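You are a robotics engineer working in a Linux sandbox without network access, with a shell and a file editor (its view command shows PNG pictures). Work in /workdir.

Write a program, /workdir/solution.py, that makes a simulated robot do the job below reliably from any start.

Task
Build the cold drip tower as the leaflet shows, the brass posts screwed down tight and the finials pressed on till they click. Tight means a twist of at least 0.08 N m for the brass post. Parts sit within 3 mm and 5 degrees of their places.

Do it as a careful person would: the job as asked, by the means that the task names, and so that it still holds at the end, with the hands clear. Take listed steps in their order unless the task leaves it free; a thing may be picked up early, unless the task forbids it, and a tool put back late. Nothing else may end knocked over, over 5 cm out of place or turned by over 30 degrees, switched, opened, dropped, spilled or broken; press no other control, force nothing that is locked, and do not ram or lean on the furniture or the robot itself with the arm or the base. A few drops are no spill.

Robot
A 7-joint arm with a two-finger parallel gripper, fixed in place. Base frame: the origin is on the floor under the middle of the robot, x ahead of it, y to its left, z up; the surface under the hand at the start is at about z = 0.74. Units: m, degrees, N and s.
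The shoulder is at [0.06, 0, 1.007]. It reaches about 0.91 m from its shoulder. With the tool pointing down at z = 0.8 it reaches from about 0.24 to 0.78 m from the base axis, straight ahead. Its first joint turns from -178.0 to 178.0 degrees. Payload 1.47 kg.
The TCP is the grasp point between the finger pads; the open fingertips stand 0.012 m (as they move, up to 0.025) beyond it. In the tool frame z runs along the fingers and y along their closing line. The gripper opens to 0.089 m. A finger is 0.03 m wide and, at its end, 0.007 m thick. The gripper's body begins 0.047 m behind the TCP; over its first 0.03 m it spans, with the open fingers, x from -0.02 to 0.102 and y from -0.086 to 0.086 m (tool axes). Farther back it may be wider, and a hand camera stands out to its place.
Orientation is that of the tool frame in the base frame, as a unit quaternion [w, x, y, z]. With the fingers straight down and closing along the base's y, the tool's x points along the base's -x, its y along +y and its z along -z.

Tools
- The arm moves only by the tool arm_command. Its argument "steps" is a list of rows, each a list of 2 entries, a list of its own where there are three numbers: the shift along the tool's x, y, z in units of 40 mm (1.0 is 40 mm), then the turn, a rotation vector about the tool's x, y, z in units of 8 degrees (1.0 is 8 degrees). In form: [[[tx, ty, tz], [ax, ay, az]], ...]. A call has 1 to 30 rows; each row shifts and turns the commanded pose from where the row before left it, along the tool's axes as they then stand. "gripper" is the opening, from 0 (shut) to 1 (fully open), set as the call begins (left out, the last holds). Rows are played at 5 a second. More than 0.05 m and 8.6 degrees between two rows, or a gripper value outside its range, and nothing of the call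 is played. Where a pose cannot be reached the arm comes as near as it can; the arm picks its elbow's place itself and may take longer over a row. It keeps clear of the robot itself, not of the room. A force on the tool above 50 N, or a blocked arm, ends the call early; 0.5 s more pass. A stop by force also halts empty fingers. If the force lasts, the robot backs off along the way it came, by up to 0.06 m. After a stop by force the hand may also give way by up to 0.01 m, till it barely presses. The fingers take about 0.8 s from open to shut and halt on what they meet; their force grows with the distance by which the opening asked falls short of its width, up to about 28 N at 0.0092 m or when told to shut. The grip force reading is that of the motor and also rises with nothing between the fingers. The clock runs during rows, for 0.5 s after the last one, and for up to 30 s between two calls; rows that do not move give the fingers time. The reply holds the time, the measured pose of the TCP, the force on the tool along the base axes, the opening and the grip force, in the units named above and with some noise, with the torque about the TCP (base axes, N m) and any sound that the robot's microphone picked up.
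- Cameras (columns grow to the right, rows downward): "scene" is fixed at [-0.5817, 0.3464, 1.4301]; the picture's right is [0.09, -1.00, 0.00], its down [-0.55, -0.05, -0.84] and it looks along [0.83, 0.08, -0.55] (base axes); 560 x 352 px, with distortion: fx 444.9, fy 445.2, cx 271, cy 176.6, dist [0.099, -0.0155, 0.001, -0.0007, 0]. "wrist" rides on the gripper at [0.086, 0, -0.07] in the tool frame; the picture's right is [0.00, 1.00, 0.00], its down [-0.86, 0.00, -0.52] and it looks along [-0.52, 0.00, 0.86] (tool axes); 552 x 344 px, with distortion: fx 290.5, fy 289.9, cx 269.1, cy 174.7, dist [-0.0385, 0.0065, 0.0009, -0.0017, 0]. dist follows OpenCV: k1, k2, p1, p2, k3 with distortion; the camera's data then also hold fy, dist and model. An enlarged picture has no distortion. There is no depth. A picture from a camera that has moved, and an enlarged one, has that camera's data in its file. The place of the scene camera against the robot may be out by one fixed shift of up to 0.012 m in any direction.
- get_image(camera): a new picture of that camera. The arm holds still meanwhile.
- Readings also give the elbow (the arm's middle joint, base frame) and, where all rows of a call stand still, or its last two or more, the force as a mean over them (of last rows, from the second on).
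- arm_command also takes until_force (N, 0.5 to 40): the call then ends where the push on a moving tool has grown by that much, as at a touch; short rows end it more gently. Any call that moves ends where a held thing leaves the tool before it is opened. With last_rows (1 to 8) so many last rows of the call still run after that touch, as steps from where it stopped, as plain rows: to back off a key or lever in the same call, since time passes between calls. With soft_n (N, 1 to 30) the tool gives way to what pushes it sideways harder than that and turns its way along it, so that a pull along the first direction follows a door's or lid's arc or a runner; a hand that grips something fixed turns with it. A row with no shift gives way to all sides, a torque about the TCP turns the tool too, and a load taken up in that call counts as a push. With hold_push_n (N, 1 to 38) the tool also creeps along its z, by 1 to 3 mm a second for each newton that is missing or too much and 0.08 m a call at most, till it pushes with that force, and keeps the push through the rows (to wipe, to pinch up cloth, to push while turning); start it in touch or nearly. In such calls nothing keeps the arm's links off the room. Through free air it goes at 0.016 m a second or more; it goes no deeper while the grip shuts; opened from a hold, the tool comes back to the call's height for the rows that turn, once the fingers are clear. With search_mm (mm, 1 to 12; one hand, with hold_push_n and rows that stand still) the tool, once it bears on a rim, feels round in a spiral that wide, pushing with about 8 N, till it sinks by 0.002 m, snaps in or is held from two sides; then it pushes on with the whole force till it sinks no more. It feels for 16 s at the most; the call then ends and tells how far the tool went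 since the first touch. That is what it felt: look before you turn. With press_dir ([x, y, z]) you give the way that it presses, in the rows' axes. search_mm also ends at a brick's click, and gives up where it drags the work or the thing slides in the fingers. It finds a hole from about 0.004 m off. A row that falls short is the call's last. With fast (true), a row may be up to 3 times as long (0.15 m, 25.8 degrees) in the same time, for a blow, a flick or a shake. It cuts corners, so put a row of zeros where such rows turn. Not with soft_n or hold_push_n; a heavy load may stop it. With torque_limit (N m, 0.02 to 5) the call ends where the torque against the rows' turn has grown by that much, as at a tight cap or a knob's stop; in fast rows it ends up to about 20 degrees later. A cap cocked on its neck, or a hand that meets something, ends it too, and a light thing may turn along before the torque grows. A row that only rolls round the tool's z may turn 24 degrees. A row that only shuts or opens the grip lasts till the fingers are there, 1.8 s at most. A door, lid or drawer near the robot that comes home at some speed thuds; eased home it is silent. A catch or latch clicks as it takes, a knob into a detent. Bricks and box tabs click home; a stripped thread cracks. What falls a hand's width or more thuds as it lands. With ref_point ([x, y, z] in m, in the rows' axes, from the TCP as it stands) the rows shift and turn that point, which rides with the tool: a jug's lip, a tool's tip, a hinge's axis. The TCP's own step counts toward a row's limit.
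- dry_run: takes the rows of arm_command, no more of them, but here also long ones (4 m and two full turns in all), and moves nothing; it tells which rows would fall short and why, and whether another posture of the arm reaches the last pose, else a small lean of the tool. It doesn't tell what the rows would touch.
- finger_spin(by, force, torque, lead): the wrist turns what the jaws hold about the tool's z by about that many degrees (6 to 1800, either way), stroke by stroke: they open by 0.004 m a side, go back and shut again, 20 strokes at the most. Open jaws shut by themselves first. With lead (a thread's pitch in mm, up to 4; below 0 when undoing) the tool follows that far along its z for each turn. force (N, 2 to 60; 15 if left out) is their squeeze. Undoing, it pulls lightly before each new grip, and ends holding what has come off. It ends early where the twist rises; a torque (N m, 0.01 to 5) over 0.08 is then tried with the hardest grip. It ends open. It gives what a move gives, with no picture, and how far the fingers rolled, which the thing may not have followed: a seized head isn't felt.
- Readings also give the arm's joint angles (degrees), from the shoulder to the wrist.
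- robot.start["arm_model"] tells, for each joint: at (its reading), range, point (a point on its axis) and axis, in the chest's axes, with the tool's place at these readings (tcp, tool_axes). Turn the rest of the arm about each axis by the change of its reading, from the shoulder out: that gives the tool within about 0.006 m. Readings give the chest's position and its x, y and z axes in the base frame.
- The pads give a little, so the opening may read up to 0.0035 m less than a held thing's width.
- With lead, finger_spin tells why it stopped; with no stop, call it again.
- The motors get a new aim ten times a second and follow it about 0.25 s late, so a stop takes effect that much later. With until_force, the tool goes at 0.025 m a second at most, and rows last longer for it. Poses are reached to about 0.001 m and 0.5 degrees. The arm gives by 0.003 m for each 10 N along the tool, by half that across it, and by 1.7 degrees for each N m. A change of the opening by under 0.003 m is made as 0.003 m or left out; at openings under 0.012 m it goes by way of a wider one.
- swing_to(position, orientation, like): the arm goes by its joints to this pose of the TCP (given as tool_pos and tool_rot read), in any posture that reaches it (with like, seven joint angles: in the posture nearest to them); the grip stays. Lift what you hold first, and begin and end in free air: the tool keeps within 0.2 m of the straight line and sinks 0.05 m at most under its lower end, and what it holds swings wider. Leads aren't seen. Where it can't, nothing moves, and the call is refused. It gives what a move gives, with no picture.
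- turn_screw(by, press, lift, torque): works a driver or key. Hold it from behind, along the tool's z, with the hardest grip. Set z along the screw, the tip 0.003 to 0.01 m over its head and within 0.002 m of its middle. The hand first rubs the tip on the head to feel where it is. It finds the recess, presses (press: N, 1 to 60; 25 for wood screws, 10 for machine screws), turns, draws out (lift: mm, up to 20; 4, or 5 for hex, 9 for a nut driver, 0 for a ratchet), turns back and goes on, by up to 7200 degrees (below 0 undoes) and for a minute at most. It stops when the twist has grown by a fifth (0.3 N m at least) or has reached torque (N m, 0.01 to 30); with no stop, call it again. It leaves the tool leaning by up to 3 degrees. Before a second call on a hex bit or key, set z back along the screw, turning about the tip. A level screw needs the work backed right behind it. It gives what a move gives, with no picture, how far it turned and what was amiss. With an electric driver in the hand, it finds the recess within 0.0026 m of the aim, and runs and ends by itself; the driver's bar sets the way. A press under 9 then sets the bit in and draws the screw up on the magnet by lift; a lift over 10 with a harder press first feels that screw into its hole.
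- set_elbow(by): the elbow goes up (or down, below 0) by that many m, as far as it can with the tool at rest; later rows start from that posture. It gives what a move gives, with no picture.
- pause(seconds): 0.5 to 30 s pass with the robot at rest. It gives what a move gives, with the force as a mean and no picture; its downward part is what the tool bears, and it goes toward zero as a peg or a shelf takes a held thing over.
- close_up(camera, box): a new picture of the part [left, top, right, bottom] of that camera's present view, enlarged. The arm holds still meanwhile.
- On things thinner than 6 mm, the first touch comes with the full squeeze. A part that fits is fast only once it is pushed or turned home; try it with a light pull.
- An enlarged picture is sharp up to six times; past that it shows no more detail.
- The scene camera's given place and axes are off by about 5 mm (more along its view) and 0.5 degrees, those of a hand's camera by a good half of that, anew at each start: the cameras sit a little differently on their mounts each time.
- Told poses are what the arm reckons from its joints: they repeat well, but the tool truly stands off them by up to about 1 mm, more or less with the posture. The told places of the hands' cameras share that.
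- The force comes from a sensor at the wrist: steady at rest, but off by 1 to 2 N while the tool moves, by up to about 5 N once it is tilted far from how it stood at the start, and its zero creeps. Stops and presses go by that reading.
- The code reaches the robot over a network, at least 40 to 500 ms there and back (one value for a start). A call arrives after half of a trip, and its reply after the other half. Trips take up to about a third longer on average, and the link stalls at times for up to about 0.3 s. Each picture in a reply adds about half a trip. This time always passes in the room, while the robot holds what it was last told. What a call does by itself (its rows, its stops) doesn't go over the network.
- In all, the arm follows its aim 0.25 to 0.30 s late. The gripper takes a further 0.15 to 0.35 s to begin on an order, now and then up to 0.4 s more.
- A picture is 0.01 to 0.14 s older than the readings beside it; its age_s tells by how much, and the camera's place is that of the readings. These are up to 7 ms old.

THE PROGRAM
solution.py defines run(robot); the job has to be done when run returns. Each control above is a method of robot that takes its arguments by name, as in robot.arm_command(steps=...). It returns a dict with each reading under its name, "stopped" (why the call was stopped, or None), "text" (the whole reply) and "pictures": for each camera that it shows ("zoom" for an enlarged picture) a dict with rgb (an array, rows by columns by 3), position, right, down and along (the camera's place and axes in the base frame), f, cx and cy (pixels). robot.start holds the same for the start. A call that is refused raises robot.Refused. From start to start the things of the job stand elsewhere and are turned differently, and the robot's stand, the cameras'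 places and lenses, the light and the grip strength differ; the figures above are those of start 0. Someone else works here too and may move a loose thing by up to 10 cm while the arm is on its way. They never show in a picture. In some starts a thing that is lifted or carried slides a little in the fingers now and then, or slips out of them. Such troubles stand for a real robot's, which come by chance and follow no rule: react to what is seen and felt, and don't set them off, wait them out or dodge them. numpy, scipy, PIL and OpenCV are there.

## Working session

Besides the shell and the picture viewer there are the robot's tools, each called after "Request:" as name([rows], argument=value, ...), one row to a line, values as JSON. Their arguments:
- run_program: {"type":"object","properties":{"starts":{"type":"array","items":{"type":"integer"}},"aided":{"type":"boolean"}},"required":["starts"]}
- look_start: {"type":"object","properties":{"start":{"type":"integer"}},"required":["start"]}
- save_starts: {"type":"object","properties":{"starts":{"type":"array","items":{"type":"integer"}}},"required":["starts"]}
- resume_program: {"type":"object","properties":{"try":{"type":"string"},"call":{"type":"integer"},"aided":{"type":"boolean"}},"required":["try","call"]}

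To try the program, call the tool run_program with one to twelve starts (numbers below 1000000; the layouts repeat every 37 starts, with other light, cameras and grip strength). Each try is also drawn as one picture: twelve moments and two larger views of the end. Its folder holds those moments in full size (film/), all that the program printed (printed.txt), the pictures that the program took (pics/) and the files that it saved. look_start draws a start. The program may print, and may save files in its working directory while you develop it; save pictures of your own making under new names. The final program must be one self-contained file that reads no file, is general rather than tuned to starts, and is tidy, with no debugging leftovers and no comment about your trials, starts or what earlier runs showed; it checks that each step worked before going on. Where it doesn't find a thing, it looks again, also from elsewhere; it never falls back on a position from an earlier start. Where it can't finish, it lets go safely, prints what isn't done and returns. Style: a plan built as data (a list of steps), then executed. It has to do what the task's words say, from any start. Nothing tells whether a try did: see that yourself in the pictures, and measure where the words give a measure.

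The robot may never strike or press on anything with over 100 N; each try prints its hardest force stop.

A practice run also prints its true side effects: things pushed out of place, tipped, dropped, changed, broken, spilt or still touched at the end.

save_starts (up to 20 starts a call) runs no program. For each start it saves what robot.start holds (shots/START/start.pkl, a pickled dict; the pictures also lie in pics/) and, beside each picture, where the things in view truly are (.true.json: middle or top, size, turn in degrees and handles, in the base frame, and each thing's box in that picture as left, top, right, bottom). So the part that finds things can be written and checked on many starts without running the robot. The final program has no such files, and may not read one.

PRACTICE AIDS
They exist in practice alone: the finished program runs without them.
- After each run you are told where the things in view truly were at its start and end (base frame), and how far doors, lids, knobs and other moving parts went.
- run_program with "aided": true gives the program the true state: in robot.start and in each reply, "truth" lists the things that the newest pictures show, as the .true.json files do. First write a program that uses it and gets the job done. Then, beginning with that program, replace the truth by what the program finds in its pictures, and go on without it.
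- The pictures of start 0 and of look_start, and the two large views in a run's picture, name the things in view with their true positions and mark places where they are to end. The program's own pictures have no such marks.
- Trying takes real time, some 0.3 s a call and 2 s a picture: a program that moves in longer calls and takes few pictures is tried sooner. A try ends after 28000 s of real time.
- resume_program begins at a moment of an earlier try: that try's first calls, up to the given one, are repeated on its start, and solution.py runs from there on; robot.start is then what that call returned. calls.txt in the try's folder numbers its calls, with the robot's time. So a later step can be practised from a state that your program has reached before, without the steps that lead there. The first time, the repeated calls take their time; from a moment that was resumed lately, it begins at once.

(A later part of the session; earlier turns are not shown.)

View /workdir/runs/041_start32/film.png

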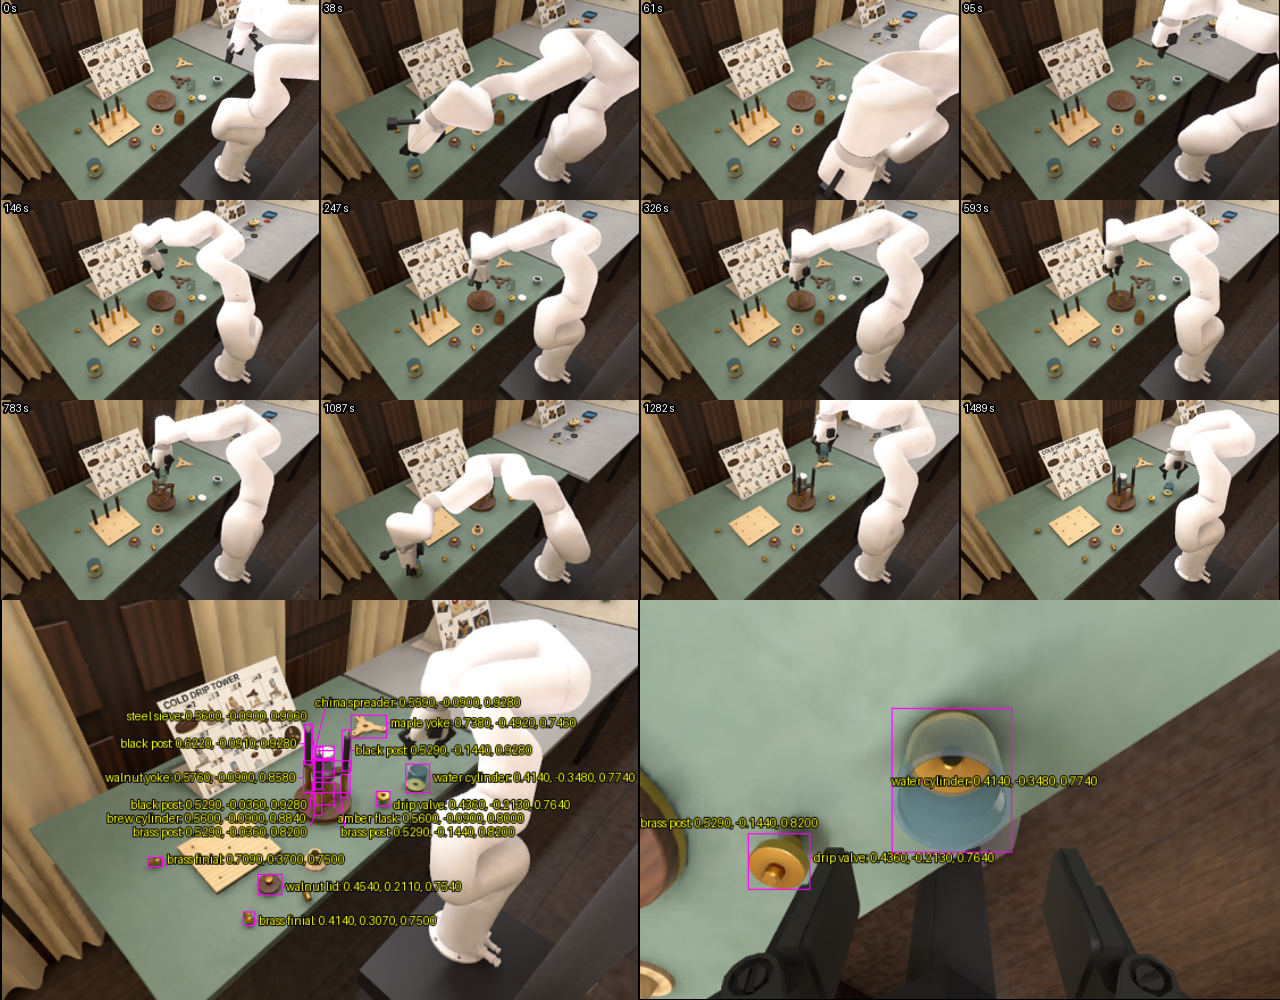

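```bash
cd /workdir && wc -l src/* && cat src/d_motion.py src/e_holds.py
```

```text
   329 src/a_shapes.py
   239 src/b_vision.py
   283 src/c_search.py
   232 src/d_motion.py
   239 src/e_holds.py
   317 src/f_job.py
   386 src/g_build.py
    14 src/h_run.py
  2039 total


# ---------------------------------------------------------------- the arm and the room round it

class Trouble(Exception):
    """Something did not go as meant; the step may be tried again."""


class Arm:
    """The arm's kinematics, for postures with the elbow up, clear of the joints' ends and of the robot's mast."""
    LOWEST = np.array([-170, -55, 0, 24, -110, 12, -180])
    HIGHEST = np.array([108, 100, 0, 170, 110, 155, 180])
    ROLL_LIMIT = 162

    def __init__(self, start):
        model, chest = start["arm_model"], np.array(start["chest axes"]).T
        self.at = np.array(model["at"])
        self.points = np.array(model["point"]) @ chest.T + start["chest position"]
        self.axes = unit(np.array(model["axis"]) @ chest.T)
        self.tcp = chest @ model["tcp"] + start["chest position"]
        self.tool_axes = Rotation.from_matrix(chest @ np.array(model["tool_axes"]).T).as_matrix()
        self.foot = np.r_[self.points[0, :2], TABLE]

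    def forward(self, joints):
        """For each set of joint angles: the tool's pose, a point on each joint's axis, and those axes."""
        rotation, offset = np.tile(np.eye(3), (len(joints), 1, 1)), np.zeros((len(joints), 3))
        points, axes = [], []
        for point, axis, change in zip(self.points, self.axes, np.radians(joints - self.at).T[..., None, None]):
            points.append(rotation @ point + offset)
            axes.append(rotation @ axis)
            skew = np.cross(np.eye(3), axis)
            rotation = rotation @ (np.eye(3) + np.sin(change) * skew + (1 - np.cos(change)) * (skew @ skew))
            offset = points[-1] - rotation @ point
        tools = np.tile(np.eye(4), (len(joints), 1, 1))
        tools[:, :3, :3], tools[:, :3, 3] = rotation @ self.tool_axes, rotation @ self.tcp + offset
        return tools, np.stack(points, 1), np.stack(axes, 1)

    def solve(self, tools):
        """Joint angles for the tool's poses, and whether they reach them (whatever the last joint's range)."""
        place, way, used = tools[:, :3, 3], tools[:, :3, 2], [0, 1, 3, 4, 5]
        wrist = place - 0.2 * way - self.foot
        joints = np.tile([0.0, 15, 0, 100, 0, 65, 0], (len(tools), 1))
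        joints[:, 0] = np.degrees(np.arctan2(wrist[:, 1], wrist[:, 0]))
        for _ in range(16):
            now, points, axes = self.forward(joints)
            error = np.hstack([place - now[:, :3, 3], 0.3 * (way - now[:, :3, 2])])
            if np.abs(error).max(initial=0) < 1e-4:
                break
            slope = np.concatenate([np.cross(axes, now[:, None, :3, 3] - points),
                                    0.3 * np.cross(axes, now[:, None, :3, 2])], 2)[:, used]
            step = np.linalg.solve(slope @ slope.transpose(0, 2, 1) + 1e-4 * np.eye(5), slope @ error[..., None])
            joints[:, used] += np.degrees(step / np.maximum(1, np.abs(step).max(1, keepdims=True) / 0.4))[..., 0]
            joints = joints.clip(self.LOWEST, self.HIGHEST)
        along_x, along_y, _ = np.einsum("nij,ni->jn", now[:, :3, :3], tools[:, :3, 0])
        joints[:, 6] = np.degrees(np.arctan2(along_y, along_x))
        return joints, norm(error) < 0.001

    def forearm(self, joints):
        """Balls (x, y, z, radius) that fill the forearm and the wrist."""
        _, points, axes = self.forward(joints)
        centres = [points[:, 4] - back * axes[:, 4] for back in np.arange(0.05, 0.36, 0.05)]
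        centres += [points[:, 5] + side * axes[:, 5] for side in (-0.035, 0.035)]
        return np.dstack([np.stack(centres, 1), np.full((len(joints), len(centres)), 0.065)])


def hand_balls(opening):
    """Balls (x, y, z, radius) that fill the hand, in the tool frame."""
    rim = [(0, -40), (0, -32), (0, -24), (0, -16), (0, -8), (0, 0), (3.5, 0), (7.2, 0), (8, -7), (8, -14), (13, -19),
           (13, -27), (14, -36)]
    pads = finger_sections(opening, np.array(rim) * MM, 5).reshape(-1, 3)
    half, tip = opening / 2 / MM, fingertip(opening) / MM
    quarter = [(6, half + 13, tip - 48, 13), (6, half + 22, tip - 60, 13), (0, 38 + 0.72 * half, -68, 19),
               (10, 8, -59, 14), (10, 25, -59, 14), (10, 42, -59, 14), (0, 25, -85, 33), (0, 15, -120, 42)]
    balls = [(x * a, y * b, z, r) for x, y, z, r in quarter for a in (-1, 1) for b in (-1, 1)]
    balls += [(0, 0, -160, 48), (0, 0, -200, 52), (0, 0, -245, 56), (0, 0, -280, 50), (62, 0, -98, 16)]
    balls += [(x, y, z, r) for x, z, r in ((88, -78, 25), (-47, -82, 21), (-47, -108, 21)) for y in (-7, 7)]
    return np.vstack([np.pad(pads, ((0, 0), (0, 1))), np.unique(balls, axis=0) * MM])


def gaps(arm, tools, balls, obstacles):
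    """For each pose of the tool: its joint angles, whether it is reached, and the gaps to the table and obstacles."""
    joints, reached = arm.solve(tools)
    forearm = arm.forearm(joints)
    centres = np.hstack([carry(tools, balls[:, :3]), forearm[..., :3]])
    radii = np.hstack([np.tile(balls[:, 3], (len(tools), 1)), forearm[..., 3]])
    columns = [(centres[..., 2] - radii).min(1) - TABLE]
    for obstacle in [Thing("robot", shift(arm.foot)), *obstacles]:
        distances = norm(centres - obstacle.middle) - obstacle.shape.size / 2 - radii
        near = distances < 0.04
        distances[near] = obstacle.distance(centres[near]) - radii[near]
        columns.append(distances.min(1))
    return joints, reached, np.column_stack(columns)


def paced(path, stride):
    """Poses along a path, one row apart, closer together at its ends."""
    path = np.array(path)
    rotations = Rotation.from_matrix(path[:, :3, :3])
    turned = np.degrees((rotations[:-1].inv() * rotations[1:]).magnitude())
    marks = np.r_[0, np.cumsum(np.maximum(norm(np.diff(path[:, :3, 3], axis=0)) / stride, turned / 8) + 1e-6)]
    sizes = np.r_[0.5, np.ones(int(marks[-1])), 0.5] if marks[-1] > 0.3 else np.ones(1)
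    at = (np.cumsum(sizes) / sizes.sum() * marks[-1]).clip(0, marks[-1])
    poses = np.array([shift([np.interp(mark, marks, path[:, i, 3]) for i in range(3)]) for mark in at])
    poses[:, :3, :3] = Slerp(marks, rotations)(at).as_matrix()
    return list(poses)


def raised(arm, path, needed, balls, obstacles, floor):
    """The path as one arch, at least as high as needed and clear of the obstacles; None if the arm can't follow it."""
    path = path.copy()
    for _ in range(30):
        arch = np.minimum(np.maximum.accumulate(needed), np.maximum.accumulate(needed[::-1])[::-1])
        path[:, 2, 3] = np.maximum(needed, uniform_filter1d(maximum_filter1d(arch, 3), 3))
        _, reached, gap = gaps(arm, path, balls, obstacles)
        short = np.maximum(floor - gap[:, 0], 0.02 * (gap[:, 2:] < 0.02).any(1))
        if short.max() < 0.001:
            return path if reached[1:].all() and gap[1:, 1].min() > 0 else None
        needed = np.where(short > 0, path[:, 2, 3] + short, needed)
    return None


def route(arm, start, joints, goal, balls, obstacles, floor):
    """Three legs (up, across, down) with the joints turning evenly, and as low as can be; or None."""
    (last,), (reached,) = arm.solve(goal[None])
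    if not reached or abs(last[6]) > arm.ROLL_LIMIT + 8:
        return None
    path = arm.forward(np.linspace(joints, last, 3 + int(np.abs(last - joints) @ [9, 9, 3, 9, 4, 4, 2] / 20)))[0]
    path[0], path[-1] = start, goal
    heights = path[:, 2, 3]
    low = np.r_[heights[0], np.full(len(path) - 2, min(heights[0], heights[-1])), heights[-1]]
    for needed in (low, heights):
        if (across := raised(arm, path, needed, balls, obstacles, floor)) is not None:
            return [[start, across[0]], across, [across[-1], goal]]
    return None


class Hand:
    """The robot's controls and its latest readings."""
    STILL = [[0, 0, 0], [0, 0, 0]]

    def __init__(self, robot):
        self.robot, self.reading = robot, robot.start
        self.arm = Arm(robot.start)
        self.lens = robot.start["pictures"]["wrist"]
        self.camera = inverse(self.tool) @ camera_pose(self.lens)
        self.mount, self.asked, self.last_call = np.eye(4), None, process_time()

    def call(self, control, **arguments):
        try:
            reply = getattr(self.robot, control)(**arguments)
        except self.robot.Refused as refusal:
            raise Trouble(f"{control} was refused: {refusal}") from None
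        self.reading, self.last_call = {**self.reading, **reply}, process_time()
        self.calls = getattr(self, 'calls', 0) + 1  #DEV
        if 'heard' in reply['text']: log('   HEARD', reply.get('heard'), control)  #DEV
        return reply

    def in_touch(self, tasks):
        """Hands out the tasks of a long computation, and keeps the link to the robot from falling silent."""
        for task in tasks:
            if process_time() > self.last_call + 20:
                self.call("pause", seconds=0.5)
            yield task

    @property
    def tool(self):
        pose = shift(self.reading["tool_pos"])
        pose[:3, :3] = Rotation.from_quat(self.reading["tool_rot"], scalar_first=True).as_matrix()
        return pose

    @property
    def down(self):
        """The way down, in the tool's frame."""
        return -self.tool[2, :3]

    @property
    def opening(self):
        return self.reading["opening"]

    @property
    def joints(self):
        return np.array(self.reading["joint angles"])

    def rows(self, poses):
        return [[((after[:3, 3] - before[:3, 3]) @ before[:3, :3] / 0.04).tolist(),
                 (rotation_vector(before, after) / 8).tolist()] for before, after in zip([self.tool, *poses], poses)]

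    def follow(self, legs, stride=0.045, **options):
        """Plays the legs and waits for the arm to settle; stops at the first call that ends early."""
        rows = self.rows([pose for leg in legs for pose in paced(leg, stride)]) + [self.STILL] * 2
        for first in range(0, len(rows), 30):
            reply = self.call("arm_command", steps=rows[first:first + 30], **options)
            if reply["stopped"]:
                break
        return reply

    def grip(self, opening):
        if opening != self.asked:
            self.call("arm_command", steps=[self.STILL] * 4, gripper=min(1.0, opening / WIDEST))
            self.asked = opening

    def raise_elbow(self):
        elbow = self.arm.forward(self.arm.solve(self.tool[None])[0])[1][0, 3]
        if norm(elbow - self.reading["elbow"]) > 0.035:
            self.call("set_elbow", by=0.3)

    def picture(self, middle=(0.5, 0.5), share=1.0):
        """An undistorted picture of that share of the wrist camera's view."""
        size = np.array(self.lens["rgb"].shape[1::-1]) - 1
        share = np.clip(share, 1 / 6, 1)
        low = np.clip(np.subtract(middle, share / 2), 0, 1 - share)
        box = [int(edge) for edge in np.r_[low * size, (low + share) * size]]
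        return self.call("close_up", camera="wrist", box=box)["pictures"]["zoom"]

    def view(self, things, margin=0.012):
        """A view enlarged on the things."""
        points = local(self.tool @ self.camera, np.vstack([thing.skin for thing in things]))
        corners = np.vstack([(points[:, :2] + side) / points[:, 2:].clip(0.02) for side in (-margin, margin)])
        pixels = corners * self.lens["f"] + [self.lens["cx"], self.lens["cy"]]
        shares = (pixels / self.lens["rgb"].shape[1::-1]).clip(0, 1)
        picture = self.picture((shares.min(0) + shares.max(0)) / 2, np.ptp(shares, axis=0).max())
        return View(picture, self.tool, self.opening, self.mount)

    def wide_view(self):
        """All that the camera sees, in double detail."""
        whole, tiles = self.picture(), [self.picture(corner, 0.53) for corner in product((0, 1), (0, 1))]
        return View(stitched(whole, tiles), self.tool, self.opening, self.mount)

    def looking(self, point, azimuth, slant, distance):
        """The tool's pose that puts the camera that far from the point, looking at it."""
        camera = shift(point) @ turn(Z, azimuth) @ turn(Y, slant) @ shift(distance * Z) @ turn(unit(X - Y), 180)
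        return camera @ inverse(self.camera)


# ---------------------------------------------------------------- choosing how to hold a part

# A grip, in mm: where on the part the fingers close (along the frame's y), the width there, how far the
# fingertips pass that place, how much wider they open, and what it costs to choose it.
Grip = namedtuple("Grip", "frame width bite spare cost", defaults=[11, 0])


def at(height, out=0):
    return shift(np.array([out, 0, height]) * MM)


MAKESHIFT = 8  # a grip that costs this much only serves to get a part out of a corner
YOKE_GRIPS = [Grip(at(7, 47), 26, 4), Grip(at(7, 47) @ turn(Z, 180), 26, 4)]
GRIPS = {
    "brass post": [Grip(at(73), 18, 10), Grip(at(48), 18, 6, 8, 2), Grip(at(20), 18, 6, 8, 2)],
    "black post": [Grip(at(90), 18, 10), Grip(at(56), 18, 6, 8, 2), Grip(at(20), 18, 6, 8, 2)],
    "walnut yoke": YOKE_GRIPS,
    "maple yoke": YOKE_GRIPS,
    "flask": [Grip(at(67.5), 40, 4.5), Grip(at(36), 56, 10, cost=0.5)],
    "brew cylinder": [Grip(at(56), 54, 11)],
    "sieve": [Grip(at(40), 54, 4), Grip(at(12), 44, 6, cost=2)],
    "spreader": [Grip(at(13.5), 48, 4)],
    "finial": [Grip(at(19), 21, 6), Grip(at(14.5) @ turn(X, 90), 29, 3.5, 7, MAKESHIFT),
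               *(Grip(at(height) @ turn(X, side * slant), width, 3.5, 7, MAKESHIFT + 1)
                 for height, slant, width in ((12.2, 30, 27.8), (13, 60, 31.5)) for side in (-1, 1))],
    "valve": [Grip(at(36), 38, 4.5)],
    "water cylinder": [Grip(at(56), 58, 11)],
    "lid": [Grip(at(22), 20, 6), Grip(at(10), 58, 3.5, cost=0.5)],
}
OVER_FINIAL = Grip(at(19), 0, -18, 0)
BACK_OFF = 0.07
CEILING = TABLE + 0.4  # the tool needs to go no higher to clear all that stands on the table


@dataclass(eq=False)
class Hold:
    """The tool's pose in a part's frame; the pinch in the tool's frame; the opening on the part, and round it."""
    pose: np.ndarray
    pinch: np.ndarray
    width: float
    wide: float
    cost: float

    @classmethod
    def of(cls, grip, lean=0, aside=0):
        width, bite = grip.width * MM, grip.bite * MM * max(0.7, abs(np.cos(np.radians(lean))))
        pinch = shift([-aside * MM, 0, fingertip(width) - bite])
        pose = grip.frame @ turn(Y, lean) @ turn(X, 180) @ inverse(pinch)
        end_on = abs(np.cos(np.radians(angle(pose[:3, :3] @ (Z - X), Z)))) ** 8
        return cls(pose, pinch, width, width + grip.spare * MM, grip.cost + 0.06 * abs(aside) + 2 * end_on)

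    @cached_property
    def balls(self):
        return np.vstack([hand_balls(self.width), hand_balls(self.wide)])

    def fits(self, shape):
        """Whether nothing but the pads touches the part."""
        balls = hand_balls(self.width)
        return (shape.distance(carry(self.pose, balls[:, :3])) - balls[:, 3]).min() > -0.0008

    def sunk(self, shape, down, width):
        """The hold after the part has slid that way, in the tool's frame, to a place of that width."""
        trials = [replace(self, pose=self.pose @ shift(-length * down), width=width, wide=width + 0.011)
                  for length in np.arange(0, 0.06, 0.001)]
        return next((trial for trial in trials if trial.fits(shape)), trials[-1])


SHUT = Hold(np.eye(4), np.eye(4), 0, 0, 0)


@cache
def holds(kind):
    choice = [Hold.of(*variant) for variant in product(GRIPS[kind], range(-180, 180, 15), (0, -10, 10))]
    return [hold for hold in choice if hold.fits(SHAPES[kind])]


def twins(thing):
    """The poses that look like the thing's; for a lying thing, the first has its y axis level."""
    pose = thing.pose
    if not thing.shape.period and abs(pose[2, 2]) < 0.999:
        pose = pose @ turn(Z, np.degrees(np.arctan2(pose[2, 1], pose[2, 0])))
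    return np.array([pose @ turn(Z, spin) for spin in range(0, 360, thing.shape.period or 10)])


def shortfall(values, enough):
    return ((1 - values / enough).clip(0) ** 2).sum(-1)


def tilt_cost(tools):
    return (angle(tools[:, :3, 2], -Z) / 35) ** 2


def pushers(part, way):
    """Poses of the shut hand just behind a part that is to be pushed that way, and their costs.

    The fingers must meet it below its middle, or they would wedge it against the table; the wider, the better.
    """
    foot, height = part.skin[:, 2].min(), np.ptp(part.skin[:, 2])
    frame = shift(np.r_[part.middle[:2], foot]) @ turn(Z, azimuth_of(way))
    leans = [turn(turn(Z, side)[:3, 0], tilt) for tilt in (15, 30, 45, 60) for side in range(0, 360, 30)]
    backs = np.outer(np.arange(part.shape.size / 2 + 0.04, 0, -0.002), -way)
    balls, tools, costs = hand_balls(0), [], []
    for lean, roll in product([np.eye(4), *leans], range(0, 360, 30)):
        tool = lean @ turn(Z, roll) @ turn(X, 180)
        tool[2, 3] = 0.003 - carry(tool, balls[:, :3])[:, 2].min()
        points = carry(tool, balls[:, :3])
        front = points[points[:, 2] < max(height, 0.01), 0].max()
        sides = points[(points[:, 0] > front - 0.004) & (points[:, 2] < height / 2 + 0.003), 1]
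        width = np.ptp(sides) if len(sides) else 0
        for aside in (aside for aside in (0, -0.01, 0.01) if abs(aside) < width / 2 - 0.004):
            placed = frame @ shift([-front, aside - sides.min() - width / 2, 0]) @ tool
            clear = (part.distance(carry(placed, balls[:, :3]) + backs[:, None]) - balls[:, 3]).min(1) > 0.003
            tools.append(shift(backs[clear.argmin() - 1]) @ placed)
            costs.append(40 * abs(aside) - 100 * width)
    return np.array(tools), np.array(costs)


Way = namedtuple("Way", "cost hold source grasp target release")
Push = namedtuple("Push", "cost tool offset")


class Planner:
    """Finds holds that are within reach and clear of all other things, both where a part is and where it goes."""

    def __init__(self, arm, things):
        self.arm, self.things = arm, things
        self.station = cache(self.station)

    def costs(self, tools, hold, thing):
        """The cost of each pose of the tool, with the ways to it and from it; infinite where one is blocked."""
        obstacles = [other for other in self.things if other is not thing]
        backs = [shift(-share * BACK_OFF * Z) for share in (0.3, 0.65, 1)]
        paths = [tools @ back for back in backs] + [shift(rise * Z) @ tools for rise in (0.015, 0.04, 0.08, 0.14)]
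        paths = np.array(paths + [shift(rise * Z) @ paths[2] for rise in (0.04, 0.09)])
        paths[..., 2, 3] = paths[..., 2, 3].clip(None, CEILING)
        costs, free = np.full(len(tools), np.inf), np.arange(len(tools))
        for poses in (tools[None], np.array([tools, *paths])):
            count = len(poses)
            joints, reached, gap = gaps(self.arm, poses[:, free].reshape(-1, 4, 4), hold.balls, obstacles)
            joints, gap = joints.reshape(count, len(free), 7), gap.reshape(count, len(free), -1).min(0)
            room = np.minimum(joints - Arm.LOWEST, Arm.HIGHEST - joints).min(0)
            good = reached.reshape(count, -1).all(0) & (gap.min(1) > 0.0003) & (room[:, 6] > 180 - Arm.ROLL_LIMIT)
            values = (4 * shortfall(gap[:, :1], 0.003) + 3 * shortfall(gap[:, 1:], 0.012)
                      + 2 * shortfall(room[:, [0, 1, 3, 4, 5]], [6, 15, 30, 15, 15])
                      + 0.5 * (joints[0, :, 6] / 160) ** 2)[good]
            free = free[good]
            if not len(free):
                return costs
        costs[free] = values + tilt_cost(tools[free])
        return costs

    def station(self, thing, hold):
        """The cost and the tool's pose of the best way to have the thing in that hold (None: it is in the hand)."""
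        if thing is None:
            return 0, None
        tools = twins(thing) @ hold.pose
        tools = tools[tools[:, 2, 2] < 0.3]
        costs = self.costs(tools, hold, thing) if len(tools) else [np.inf]
        best = np.argmin(costs)
        return costs[best], tools[best] if np.isfinite(costs[best]) else None

    def transfer(self, sources, choice, targets):
        """The best way from one of the sources to one of the targets in one of the holds, or None."""
        def least(things, hold):
            return min(0 if thing is None else tilt_cost(twins(thing) @ hold.pose).min() for thing in things)

        best = Way(np.inf, *[None] * 5)
        bounds = {hold: hold.cost + least(sources, hold) + least(targets, hold) for hold in choice if targets}
        for hold in sorted(bounds, key=bounds.get):
            if bounds[hold] > best.cost:
                break
            target = min(targets, key=lambda thing: self.station(thing, hold)[0])
            cost, release = self.station(target, hold)
            for source in sources if release is not None else ():
                more, grasp = self.station(source, hold)
                if hold.cost + cost + more < best.cost:
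                    best = Way(hold.cost + cost + more, hold, source, grasp, target, release)
        return best if best.hold else None

    def way(self, sources, choice, goal, parkings):
        """The way to the goal, or to a parking place from which the part can go on in another hold; or None."""
        firm = [hold for hold in holds(goal.kind) if hold.cost < MAKESHIFT]
        if way := self.transfer(sources, [hold for hold in choice if hold.cost < MAKESHIFT], [goal]):
            return way
        choice = [hold for hold in choice if any(self.station(source, hold)[0] < np.inf for source in sources)]
        targets = [goal]
        for _ in range(2):
            places = parkings[:]
            while way := self.transfer(sources, choice, places):
                if self.transfer([way.target], firm, targets):
                    return way
                places.remove(way.target)
            targets = [place for place in parkings if choice and self.transfer([place], firm, [goal])]
        return None

    def parkings(self, kind, top):
        """Poses in which a part could rest at the roomiest places of the table."""
        spots = grid(top.corners.min(0), top.corners.max(0), 0.02, TABLE + 0.01)
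        room = np.min([1.4 * top.inset(spots), *(thing.distance(spots) - 0.15 * thing.shape.height
                                               for thing in self.things)], axis=0)
        room = room.clip(None, 0.09) - 0.3 * np.abs(norm(spots - self.arm.foot) - 0.47)
        shape, places = SHAPES[kind], []
        for _ in range(2):
            spot = spots[room.argmax()] - 0.01 * Z
            room[norm(spots - spot) < 0.15] = -1
            places += [Thing(kind, shift(spot) @ pose)
                       for tilt in shape.stable_tilts[kind == "valve":] for pose in shape.attitudes(tilt, 45)]
        return [place for place in places if not any(overlap(place, thing) for thing in self.things)]

    def gains(self, part, offsets, top):
        """How much more room the part has after each of a row of shifts; none from where it would meet something."""
        others = [thing for thing in self.things if thing is not part]
        places = spread_out(part.skin, 60) + offsets[:, None]
        distances = np.dstack([other.distance(places) for other in others])
        nearest = np.column_stack([distances.min(1), top.inset(places).min(1) - 0.05])
        free = np.minimum.accumulate((nearest > nearest[0].clip(None, 0.005) - 0.002).all(1))
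        room = (distances - [0.15 * other.shape.height for other in others]).min(2).clip(None, 0.06).mean(1)
        return (room - room[0] - 0.06 * norm(offsets)) * free

    def push(self, part, top, tried):
        """The best straight push of a part into the open, unlike the ways tried before; or None."""
        pushes, others = [], [thing for thing in self.things if thing is not part]
        for azimuth in azimuth_of(part.pose[:3, 2]) + np.arange(0, 360, 10):
            way = turn(Z, azimuth)[:3, 0]
            offsets = np.outer(np.arange(0, 0.2, 0.01), way)
            gains = self.gains(part, offsets, top)
            if gains.max() < 0.002:
                continue
            tools, costs = pushers(part, way)
            costs += self.costs(tools, SHUT, part) + 3 * sum(angle(way, earlier) < 25 for earlier in tried)
            for index in np.argsort(costs)[:min(12, np.isfinite(costs).sum())]:
                sweep = np.array([shift(offset) @ tools[index] for offset in offsets])
                joints, reached, gap = gaps(self.arm, sweep, SHUT.balls, others)
                free = np.minimum.accumulate(reached & (gap.min(1) > 0.0003) & (abs(joints[:, 6]) < Arm.ROLL_LIMIT))
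                if gains[last := (gains * free).argmax()] > 0.002:
                    pushes.append(Push(costs[index] - 150 * gains[last], sweep[0], offsets[last]))
        return min(pushes, key=lambda push: push.cost, default=None)
```

```bash
cd /workdir && cat src/f_job.py
```

```text
# ---------------------------------------------------------------- the plan

# Lengths in mm: the height of the part's foot in the finished tower, how far it slides over or into the part
# that it goes onto, and how far it may still stand proud after the step.
Step = namedtuple("Step", "action kind corner height onto depth proud", defaults=[0])
PLAN = [
    *(step for corner in range(3) for step in (Step("put", "brass post", corner, 24, "base", 13, 8),
                                               Step("screw", "brass post", corner, 24, "base", 13))),
    Step("put", "flask", None, 24, "base", 6),
    Step("put", "walnut yoke", None, 112, "brass post", 23),
    Step("put", "brew cylinder", None, 109, "walnut yoke", 15),
    Step("put", "sieve", None, 144, "brew cylinder", 34),
    Step("put", "spreader", None, 179, "sieve", 8),
    *(Step("put", "black post", corner, 124, "brass post", 11) for corner in range(3)),
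    Step("put", "maple yoke", None, 229, "black post", 23),
    *(step for corner in range(3) for step in (Step("put", "finial", corner, 241, "black post", 11, 5),
                                               Step("press", "finial", corner, 241, "black post", 11))),
    Step("put", "valve", None, 211, "maple yoke", 30),
    Step("put", "water cylinder", None, 250, "valve", 10),
    Step("put", "lid", None, 311, "water cylinder", 7),
]
ATTEMPTS = 10
TIGHT = 0.12
TOUCH = 5

# Rings of views round the robot: radius, azimuths, slant, distance.
SURVEY = [(0.64, np.linspace(-66, 106, 8), -10, 0.43), (0.25, np.linspace(95, -55, 6), 22, 0.5)]
NEARBY, WHOLE_TABLE = 0.25, 0.95
# Views of the base that show how the camera sits on its mount: azimuth, slant, distance, shift to the side.
CALIBRATION = [(145, 50, 0.3, 0.05), (-145, 8, 0.28, -0.05), (-120, 31, 0.25, 0.07), (-60, 31, 0.35, -0.12),
               (0, 31, 0.25, -0.05), (60, 31, 0.35, 0.12), (120, 31, 0.25, 0)]
# Rounds of a search: the least agreement, and whether things are taken to stand as usual, to lie, or to lean.
ROUNDS = [(0.7, 0), (0.55, 0), (0.55, 1), (0.47, 1), (0.55, 2), (0.45, 0)]
STRICT_ROUNDS = [(0.7, 0), (0.7, 1)]


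def describe(step):
    return f"{step.action} the {step.kind}" + ("" if step.corner is None else f" at corner {step.corner + 1}")


class Blocked(Trouble):
    """The hand can't get there; nothing has moved."""


class Workplace:
    """What stands where and what the hand holds; moves and looks that keep this up to date."""

    def __init__(self, robot):
        self.hand = Hand(robot)
        self.arm = self.hand.arm
        self.things, self.done, self.pushes, self.shunned = [], {}, [], []
        self.faults, self.survey_offsets = 0, cycle((0, -12, -6))
        self.top = self.held = self.hold = self.taken = self.doubt = self.refuge = None

    @property
    def base(self):
        for thing in self.things:
            if thing.kind == "base":
                return thing
        raise Trouble("the base isn't found")

    @property
    def tower(self):
        return [self.base, *dict.fromkeys(self.done.values())]

    def loose(self, kind):
        return [thing for thing in self.things if thing.kind == kind and thing not in self.done.values()]

    def lacking(self, kind):
        return KINDS[kind].count - sum(thing.kind == kind for thing in [*self.things, self.held] if thing)

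    def besides(self, *things):
        return [thing for thing in [*self.things, self.held] if thing and thing not in things]

    def forget(self, thing):
        self.things.remove(thing)
        self.done = {step: part for step, part in self.done.items() if part is not thing}

    def bearing(self, point):
        return azimuth_of(point - self.arm.foot)

    def surprise(self, point, words):
        """The trouble to raise when things near the point need a new look."""
        self.doubt = np.r_[point[:2], TABLE]
        return Trouble(words)

    # ---- moving

    def check_grip(self):
        """Follows the held part with the tool. One that has slipped is gone, or caught again where it is thinner."""
        part, hand = self.held, self.hand
        if not part:
            return
        part.pose = hand.tool @ inverse(self.hold.pose)
        if hand.opening < self.hold.width - 0.006:
            hand.call("pause", seconds=1)
            log('   LOST', part.kind, part.middle, 'foot', round(part.skin[:, 2].min() - TABLE, 3), 'inset', round(self.top.inset(part.middle), 3), 'from tower', round(norm((part.middle - self.base.middle)[:2]), 3), 'opening', hand.opening)  #DEV
            if hand.opening < 0.004:
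                self.held = None
                raise self.surprise(part.middle, f"the {part.kind} slipped out of the fingers")
            self.hold = self.hold.sunk(part.shape, unit(hand.down * (X + Z)), hand.opening + 0.001)
            self.taken, part.pose = (self.hold, hand.tool), hand.tool @ inverse(self.hold.pose)
            raise Trouble(f"the {part.kind} slid through the fingers")

    def move(self, legs, **options):
        stopped = self.hand.follow(legs, **options)["stopped"]
        self.check_grip()
        if stopped:
            raise self.surprise(self.hand.tool[:3, 3], f"the arm was stopped ({stopped})")

    def slide(self, goal, stride=0.02):
        """Goes straight to the goal and makes sure that it is there."""
        for enough in (0.0005, 0.0008, 0.002, 0.003):
            miss = max(norm(self.hand.tool[:3, 3] - goal[:3, 3]), 0.001 * norm(rotation_vector(self.hand.tool, goal)))
            if miss < enough:
                return
            if enough > 0.001:
                log('   slide miss', round(miss, 4), self.hand.joints)  #DEV
                self.hand.raise_elbow()
            self.move([[self.hand.tool, goal]], stride=stride)
        raise Trouble("the arm fell short")

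    def feel(self, goal, force, stride=0.004):
        """Goes toward the goal till it meets that force; returns how far short of it the tool has stayed."""
        way = unit(goal[:3, 3] - self.hand.tool[:3, 3])
        self.hand.follow([[self.hand.tool, goal]], stride, until_force=force)
        self.check_grip()
        return (goal[:3, 3] - self.hand.tool[:3, 3]) @ way

    def withdraw(self):
        """Goes back the way it came, if the hand is among things."""
        if self.refuge is not None:
            refuge, self.refuge = self.refuge, None
            self.move([[self.hand.tool, refuge]], stride=0.012)

    def hazard(self, legs):
        """How much could go wrong if the held part fell on the way: from high up, near the edge, onto the tower."""
        tools = np.array([pose for leg in legs for pose in paced(leg, 0.01)])
        places = (tools @ inverse(self.hold.pose))[:, :3, 3]
        over = norm((places - self.base.middle)[:, :2]) < 0.11
        return ((places[:, 2] - TABLE + 0.02) * (1 + 8 * np.exp(-self.top.inset(places) / 0.05) + 2 * over)).sum()

    def carrying_route(self, goal):
        """The least hazardous way for the held part: direct, or low to some place beside the tower first."""
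        start, arm = self.hand.tool, self.arm
        load = carry(inverse(self.hold.pose), self.held.shape.skin)
        balls = np.vstack([hand_balls(self.hand.opening), np.pad(load, ((0, 0), (0, 1)))])
        floor = 0.09 if any(map(self.lacking, KINDS)) else 0.025
        routes = [route(arm, start, self.hand.joints, goal, balls, self.things, floor)]
        for azimuth in range(0, 360, 45) if goal[2, 3] > start[2, 3] + 0.08 else ():
            spot = self.base.middle + 0.18 * turn(Z, azimuth)[:3, 0]
            via = shift(spot - carry(goal, load).mean(0) + 0.04 * Z) @ goal
            if first := route(arm, start, self.hand.joints, via, balls, self.things, floor):
                via = first[1][-1]
                second = route(arm, via, arm.solve(via[None])[0][0], goal, balls, self.things, floor)
                routes.append(second and first[:2] + second)
        return min(filter(None, routes), key=self.hazard, default=None)

    def travel(self, goal, opening=0.0):
        """Goes to the goal over all that stands in the way; an empty hand takes that opening."""
        self.withdraw()
        hand, obstacles = self.hand, self.things + self.shunned
        balls = hand_balls(hand.opening if self.held else opening)
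        column = np.array([shift(rise * Z) @ goal for rise in (0, 0.03, 0.06)])
        if gaps(self.arm, column, balls, obstacles)[2].min() < 0:
            raise Blocked("there is no room for the hand")
        legs = self.carrying_route(goal) if self.held else route(
            self.arm, hand.tool, hand.joints, goal, np.vstack([balls, hand_balls(hand.opening)]), obstacles,
            0.16 if self.loose("leaflet") else 0.27)
        if legs is None:
            raise Blocked("there is no free way for the hand")
        if self.held: log('   carry', len(legs), round(self.hazard(legs), 2))  #DEV
        hand.raise_elbow()
        self.move(legs[:-1], stride=0.03 if self.held else 0.045)
        hand.raise_elbow()
        if not self.held:
            hand.grip(opening)
        self.move([[hand.tool, goal]], stride=0.03)

    # ---- looking

    def wide_view(self):
        view = self.hand.wide_view()
        return view.without([self.held]) if self.held else view

    def views_from(self, choices, take):
        """A view from the first free pose of each choice."""
        views = []
        for poses in choices:
            for pose in poses:
                try:
                    self.travel(pose)
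                except Blocked:
                    continue
                views.append(take())
                break
        return views

    def survey(self):
        """Views of the whole table, from other places than the last time."""
        offset = next(self.survey_offsets)
        return self.views_from(
            ([self.hand.looking(self.arm.foot + radius * turn(Z, azimuth)[:3, 0], azimuth, slant, distance + more)
              for more in (0, 0.06, 0.12)]
             for radius, azimuths, slant, distance in SURVEY for azimuth in azimuths + offset), self.wide_view)

    def views_round(self, point, slants, take):
        return self.views_from(
            ([self.hand.looking(point, self.bearing(point) + share * azimuth, slant, distance) @ shift(-0.04 * X)
              for share, slant, distance in product((1, 1.4, 0.5), slants, (0.32, 0.4, 0.48))]
             for azimuth in (-110, 0, 110)), take)

    def calibrate(self, enough):
        """Finds the camera's true place on the hand, and with it the base's studs."""
        base, hand = self.base, self.hand
        views = self.views_from(
            ([hand.looking(base.middle, self.bearing(base.middle) + azimuth, slant * share, distance) @ shift(side * Y)
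              for share in (1, 0.6)] for azimuth, slant, distance, side in CALIBRATION),
            lambda: hand.view([base], 0.02))
        best = best_calibration(base, views)
        log('calibrated', len(views), round(best.value, 3), best.mount[:3, 3] * 1000, rotation_vector(np.eye(4), best.mount))  #DEV
        dump('cal', views, self)  #DEV
        if len(views) < 3 or best.value < enough:
            raise Trouble("the base isn't seen clearly")
        base.pose, hand.mount = best.base.pose, best.mount

    def search(self, kinds, views, centre, radius, rounds):
        """Adds the lacking things that the views show."""
        for (least, oddness), kind in product(rounds, kinds):
            if self.lacking(kind) and (kind in GRIPS or not oddness):
                tilts = [USUAL_TILTS.get(kind, [0]), SHAPES[kind].stable_tilts, leaning_tilts(kind)][oddness]
                search = Search(kind, views, self.top, self.things, fallen=oddness > 0)
                patches = search.patches(centre, radius, (-0.024, -0.012, 0, 0.01) if oddness == 2 else (0,))
                self.things += search.find(self.hand.in_touch(patches), tilts, self.lacking(kind), least)
                log(' search', kind, least, oddness, self.lacking(kind), [round(float(v), 2) for v, _ in search.matches[:6]])  #DEV

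    def find_base(self):
        """Surveys the table till the base is seen clearly; returns the survey's views, with the camera's true place."""
        for enough in (0.9, 0.85, 0.7):
            views = self.survey()
            self.top, self.things = Tabletop(views), []
            self.search(["base", "leaflet"], views, self.arm.foot, WHOLE_TABLE, [(0.3, 0)])
            try:
                self.calibrate(enough)
            except Trouble as trouble:
                print(f"Looking again: {trouble}.")
                continue
            for view in views:
                view.pose = view.told @ self.hand.mount
            return views
        raise Trouble("the base isn't found")

    def begin(self):
        """Finds all things; if one isn't seen clearly, it starts anew with more views."""
        views = self.find_base()
        for leaflet in self.loose("leaflet"):
            if Search("leaflet", views, self.top, [self.base]).match(leaflet) < 0.6:
                self.forget(leaflet)
        self.search(KINDS, views, self.arm.foot, WHOLE_TABLE, ROUNDS[:2])
        if lacking := [kind for kind in KINDS if self.lacking(kind)]:
            print(f"Looking again for: {', '.join(lacking)}.")
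            views += self.survey()
            self.things = [self.base]
            self.search(KINDS, views, self.arm.foot, WHOLE_TABLE, ROUNDS)
        dump('survey', views, self)  #DEV

    def confirm(self, thing, views):
        """Whether the views show a loose thing about where it was; its pose is brought up to date."""
        trial, others = copy(thing), self.besides(thing)
        realign(trial, views, others, 0.008)
        value = settle(trial, views, others, 3, 0.3)
        log('   confirm', thing.kind, round(value, 2), (trial.middle - thing.middle) * 1000)  #DEV
        if value > FAINT:
            realign(trial, views, others, 0.002)
            thing.pose = trial.pose
        return value > FAINT

    def follow_tower(self, views):
        """Brings the place of the base, and of all that is built on it, up to date if it has clearly changed."""
        tower, others, base = self.tower, self.besides(*self.tower), copy(self.base)

        def moved(pose):
            return [Thing(thing.kind, pose @ inverse(tower[0].pose) @ thing.pose) for thing in tower]

        def likeness(pose):
            parts = moved(pose)
            return np.mean([agreement(part, views, parts + others)[0] for part in parts[:4]])

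        for span in (0.012, 0.004):
            realign(base, views, others + tower[1:], span)
        if agreement(base, views, others + tower[1:])[0] < 0.6:
            search = Search("base", views, self.top, others)
            found = search.find(search.patches(base.middle, 0.15), [0], 1, FAINT)
            base = found[0] if found else base
        place = shift(base.middle - tower[0].middle) @ tower[0].pose
        trial = moved(max((place @ turn(Z, yaw) for yaw in range(-60, 60, 2)), key=likeness))
        fit(trial, views, LEVEL, others)
        log('   tower', round(likeness(tower[0].pose), 2), round(likeness(trial[0].pose), 2), (trial[0].middle - self.base.middle) * 1000, rotation_vector(self.base.pose, trial[0].pose))  #DEV
        if likeness(trial[0].pose) > max(SEEN, likeness(tower[0].pose) + 0.05):
            for thing, seen in zip(tower, trial):
                thing.pose = seen.pose

    def check_things(self, views):
        """Forgets the things that the views should show and don't."""
        if in_sight(self.base, views, []) > 1.5:
            self.follow_tower(views)
        for thing in self.besides(self.held, self.base):
            if in_sight(thing, views, self.besides(thing)) > 1.2:
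                if thing in self.done.values():
                    there = agreement(thing, views, self.things, slack=0.002)[0] > GONE
                    log('   built', thing.kind, agreement(thing, views, self.things, slack=0.002))  #DEV
                else:
                    there = self.confirm(thing, views)
                if not there:
                    self.forget(thing)
```

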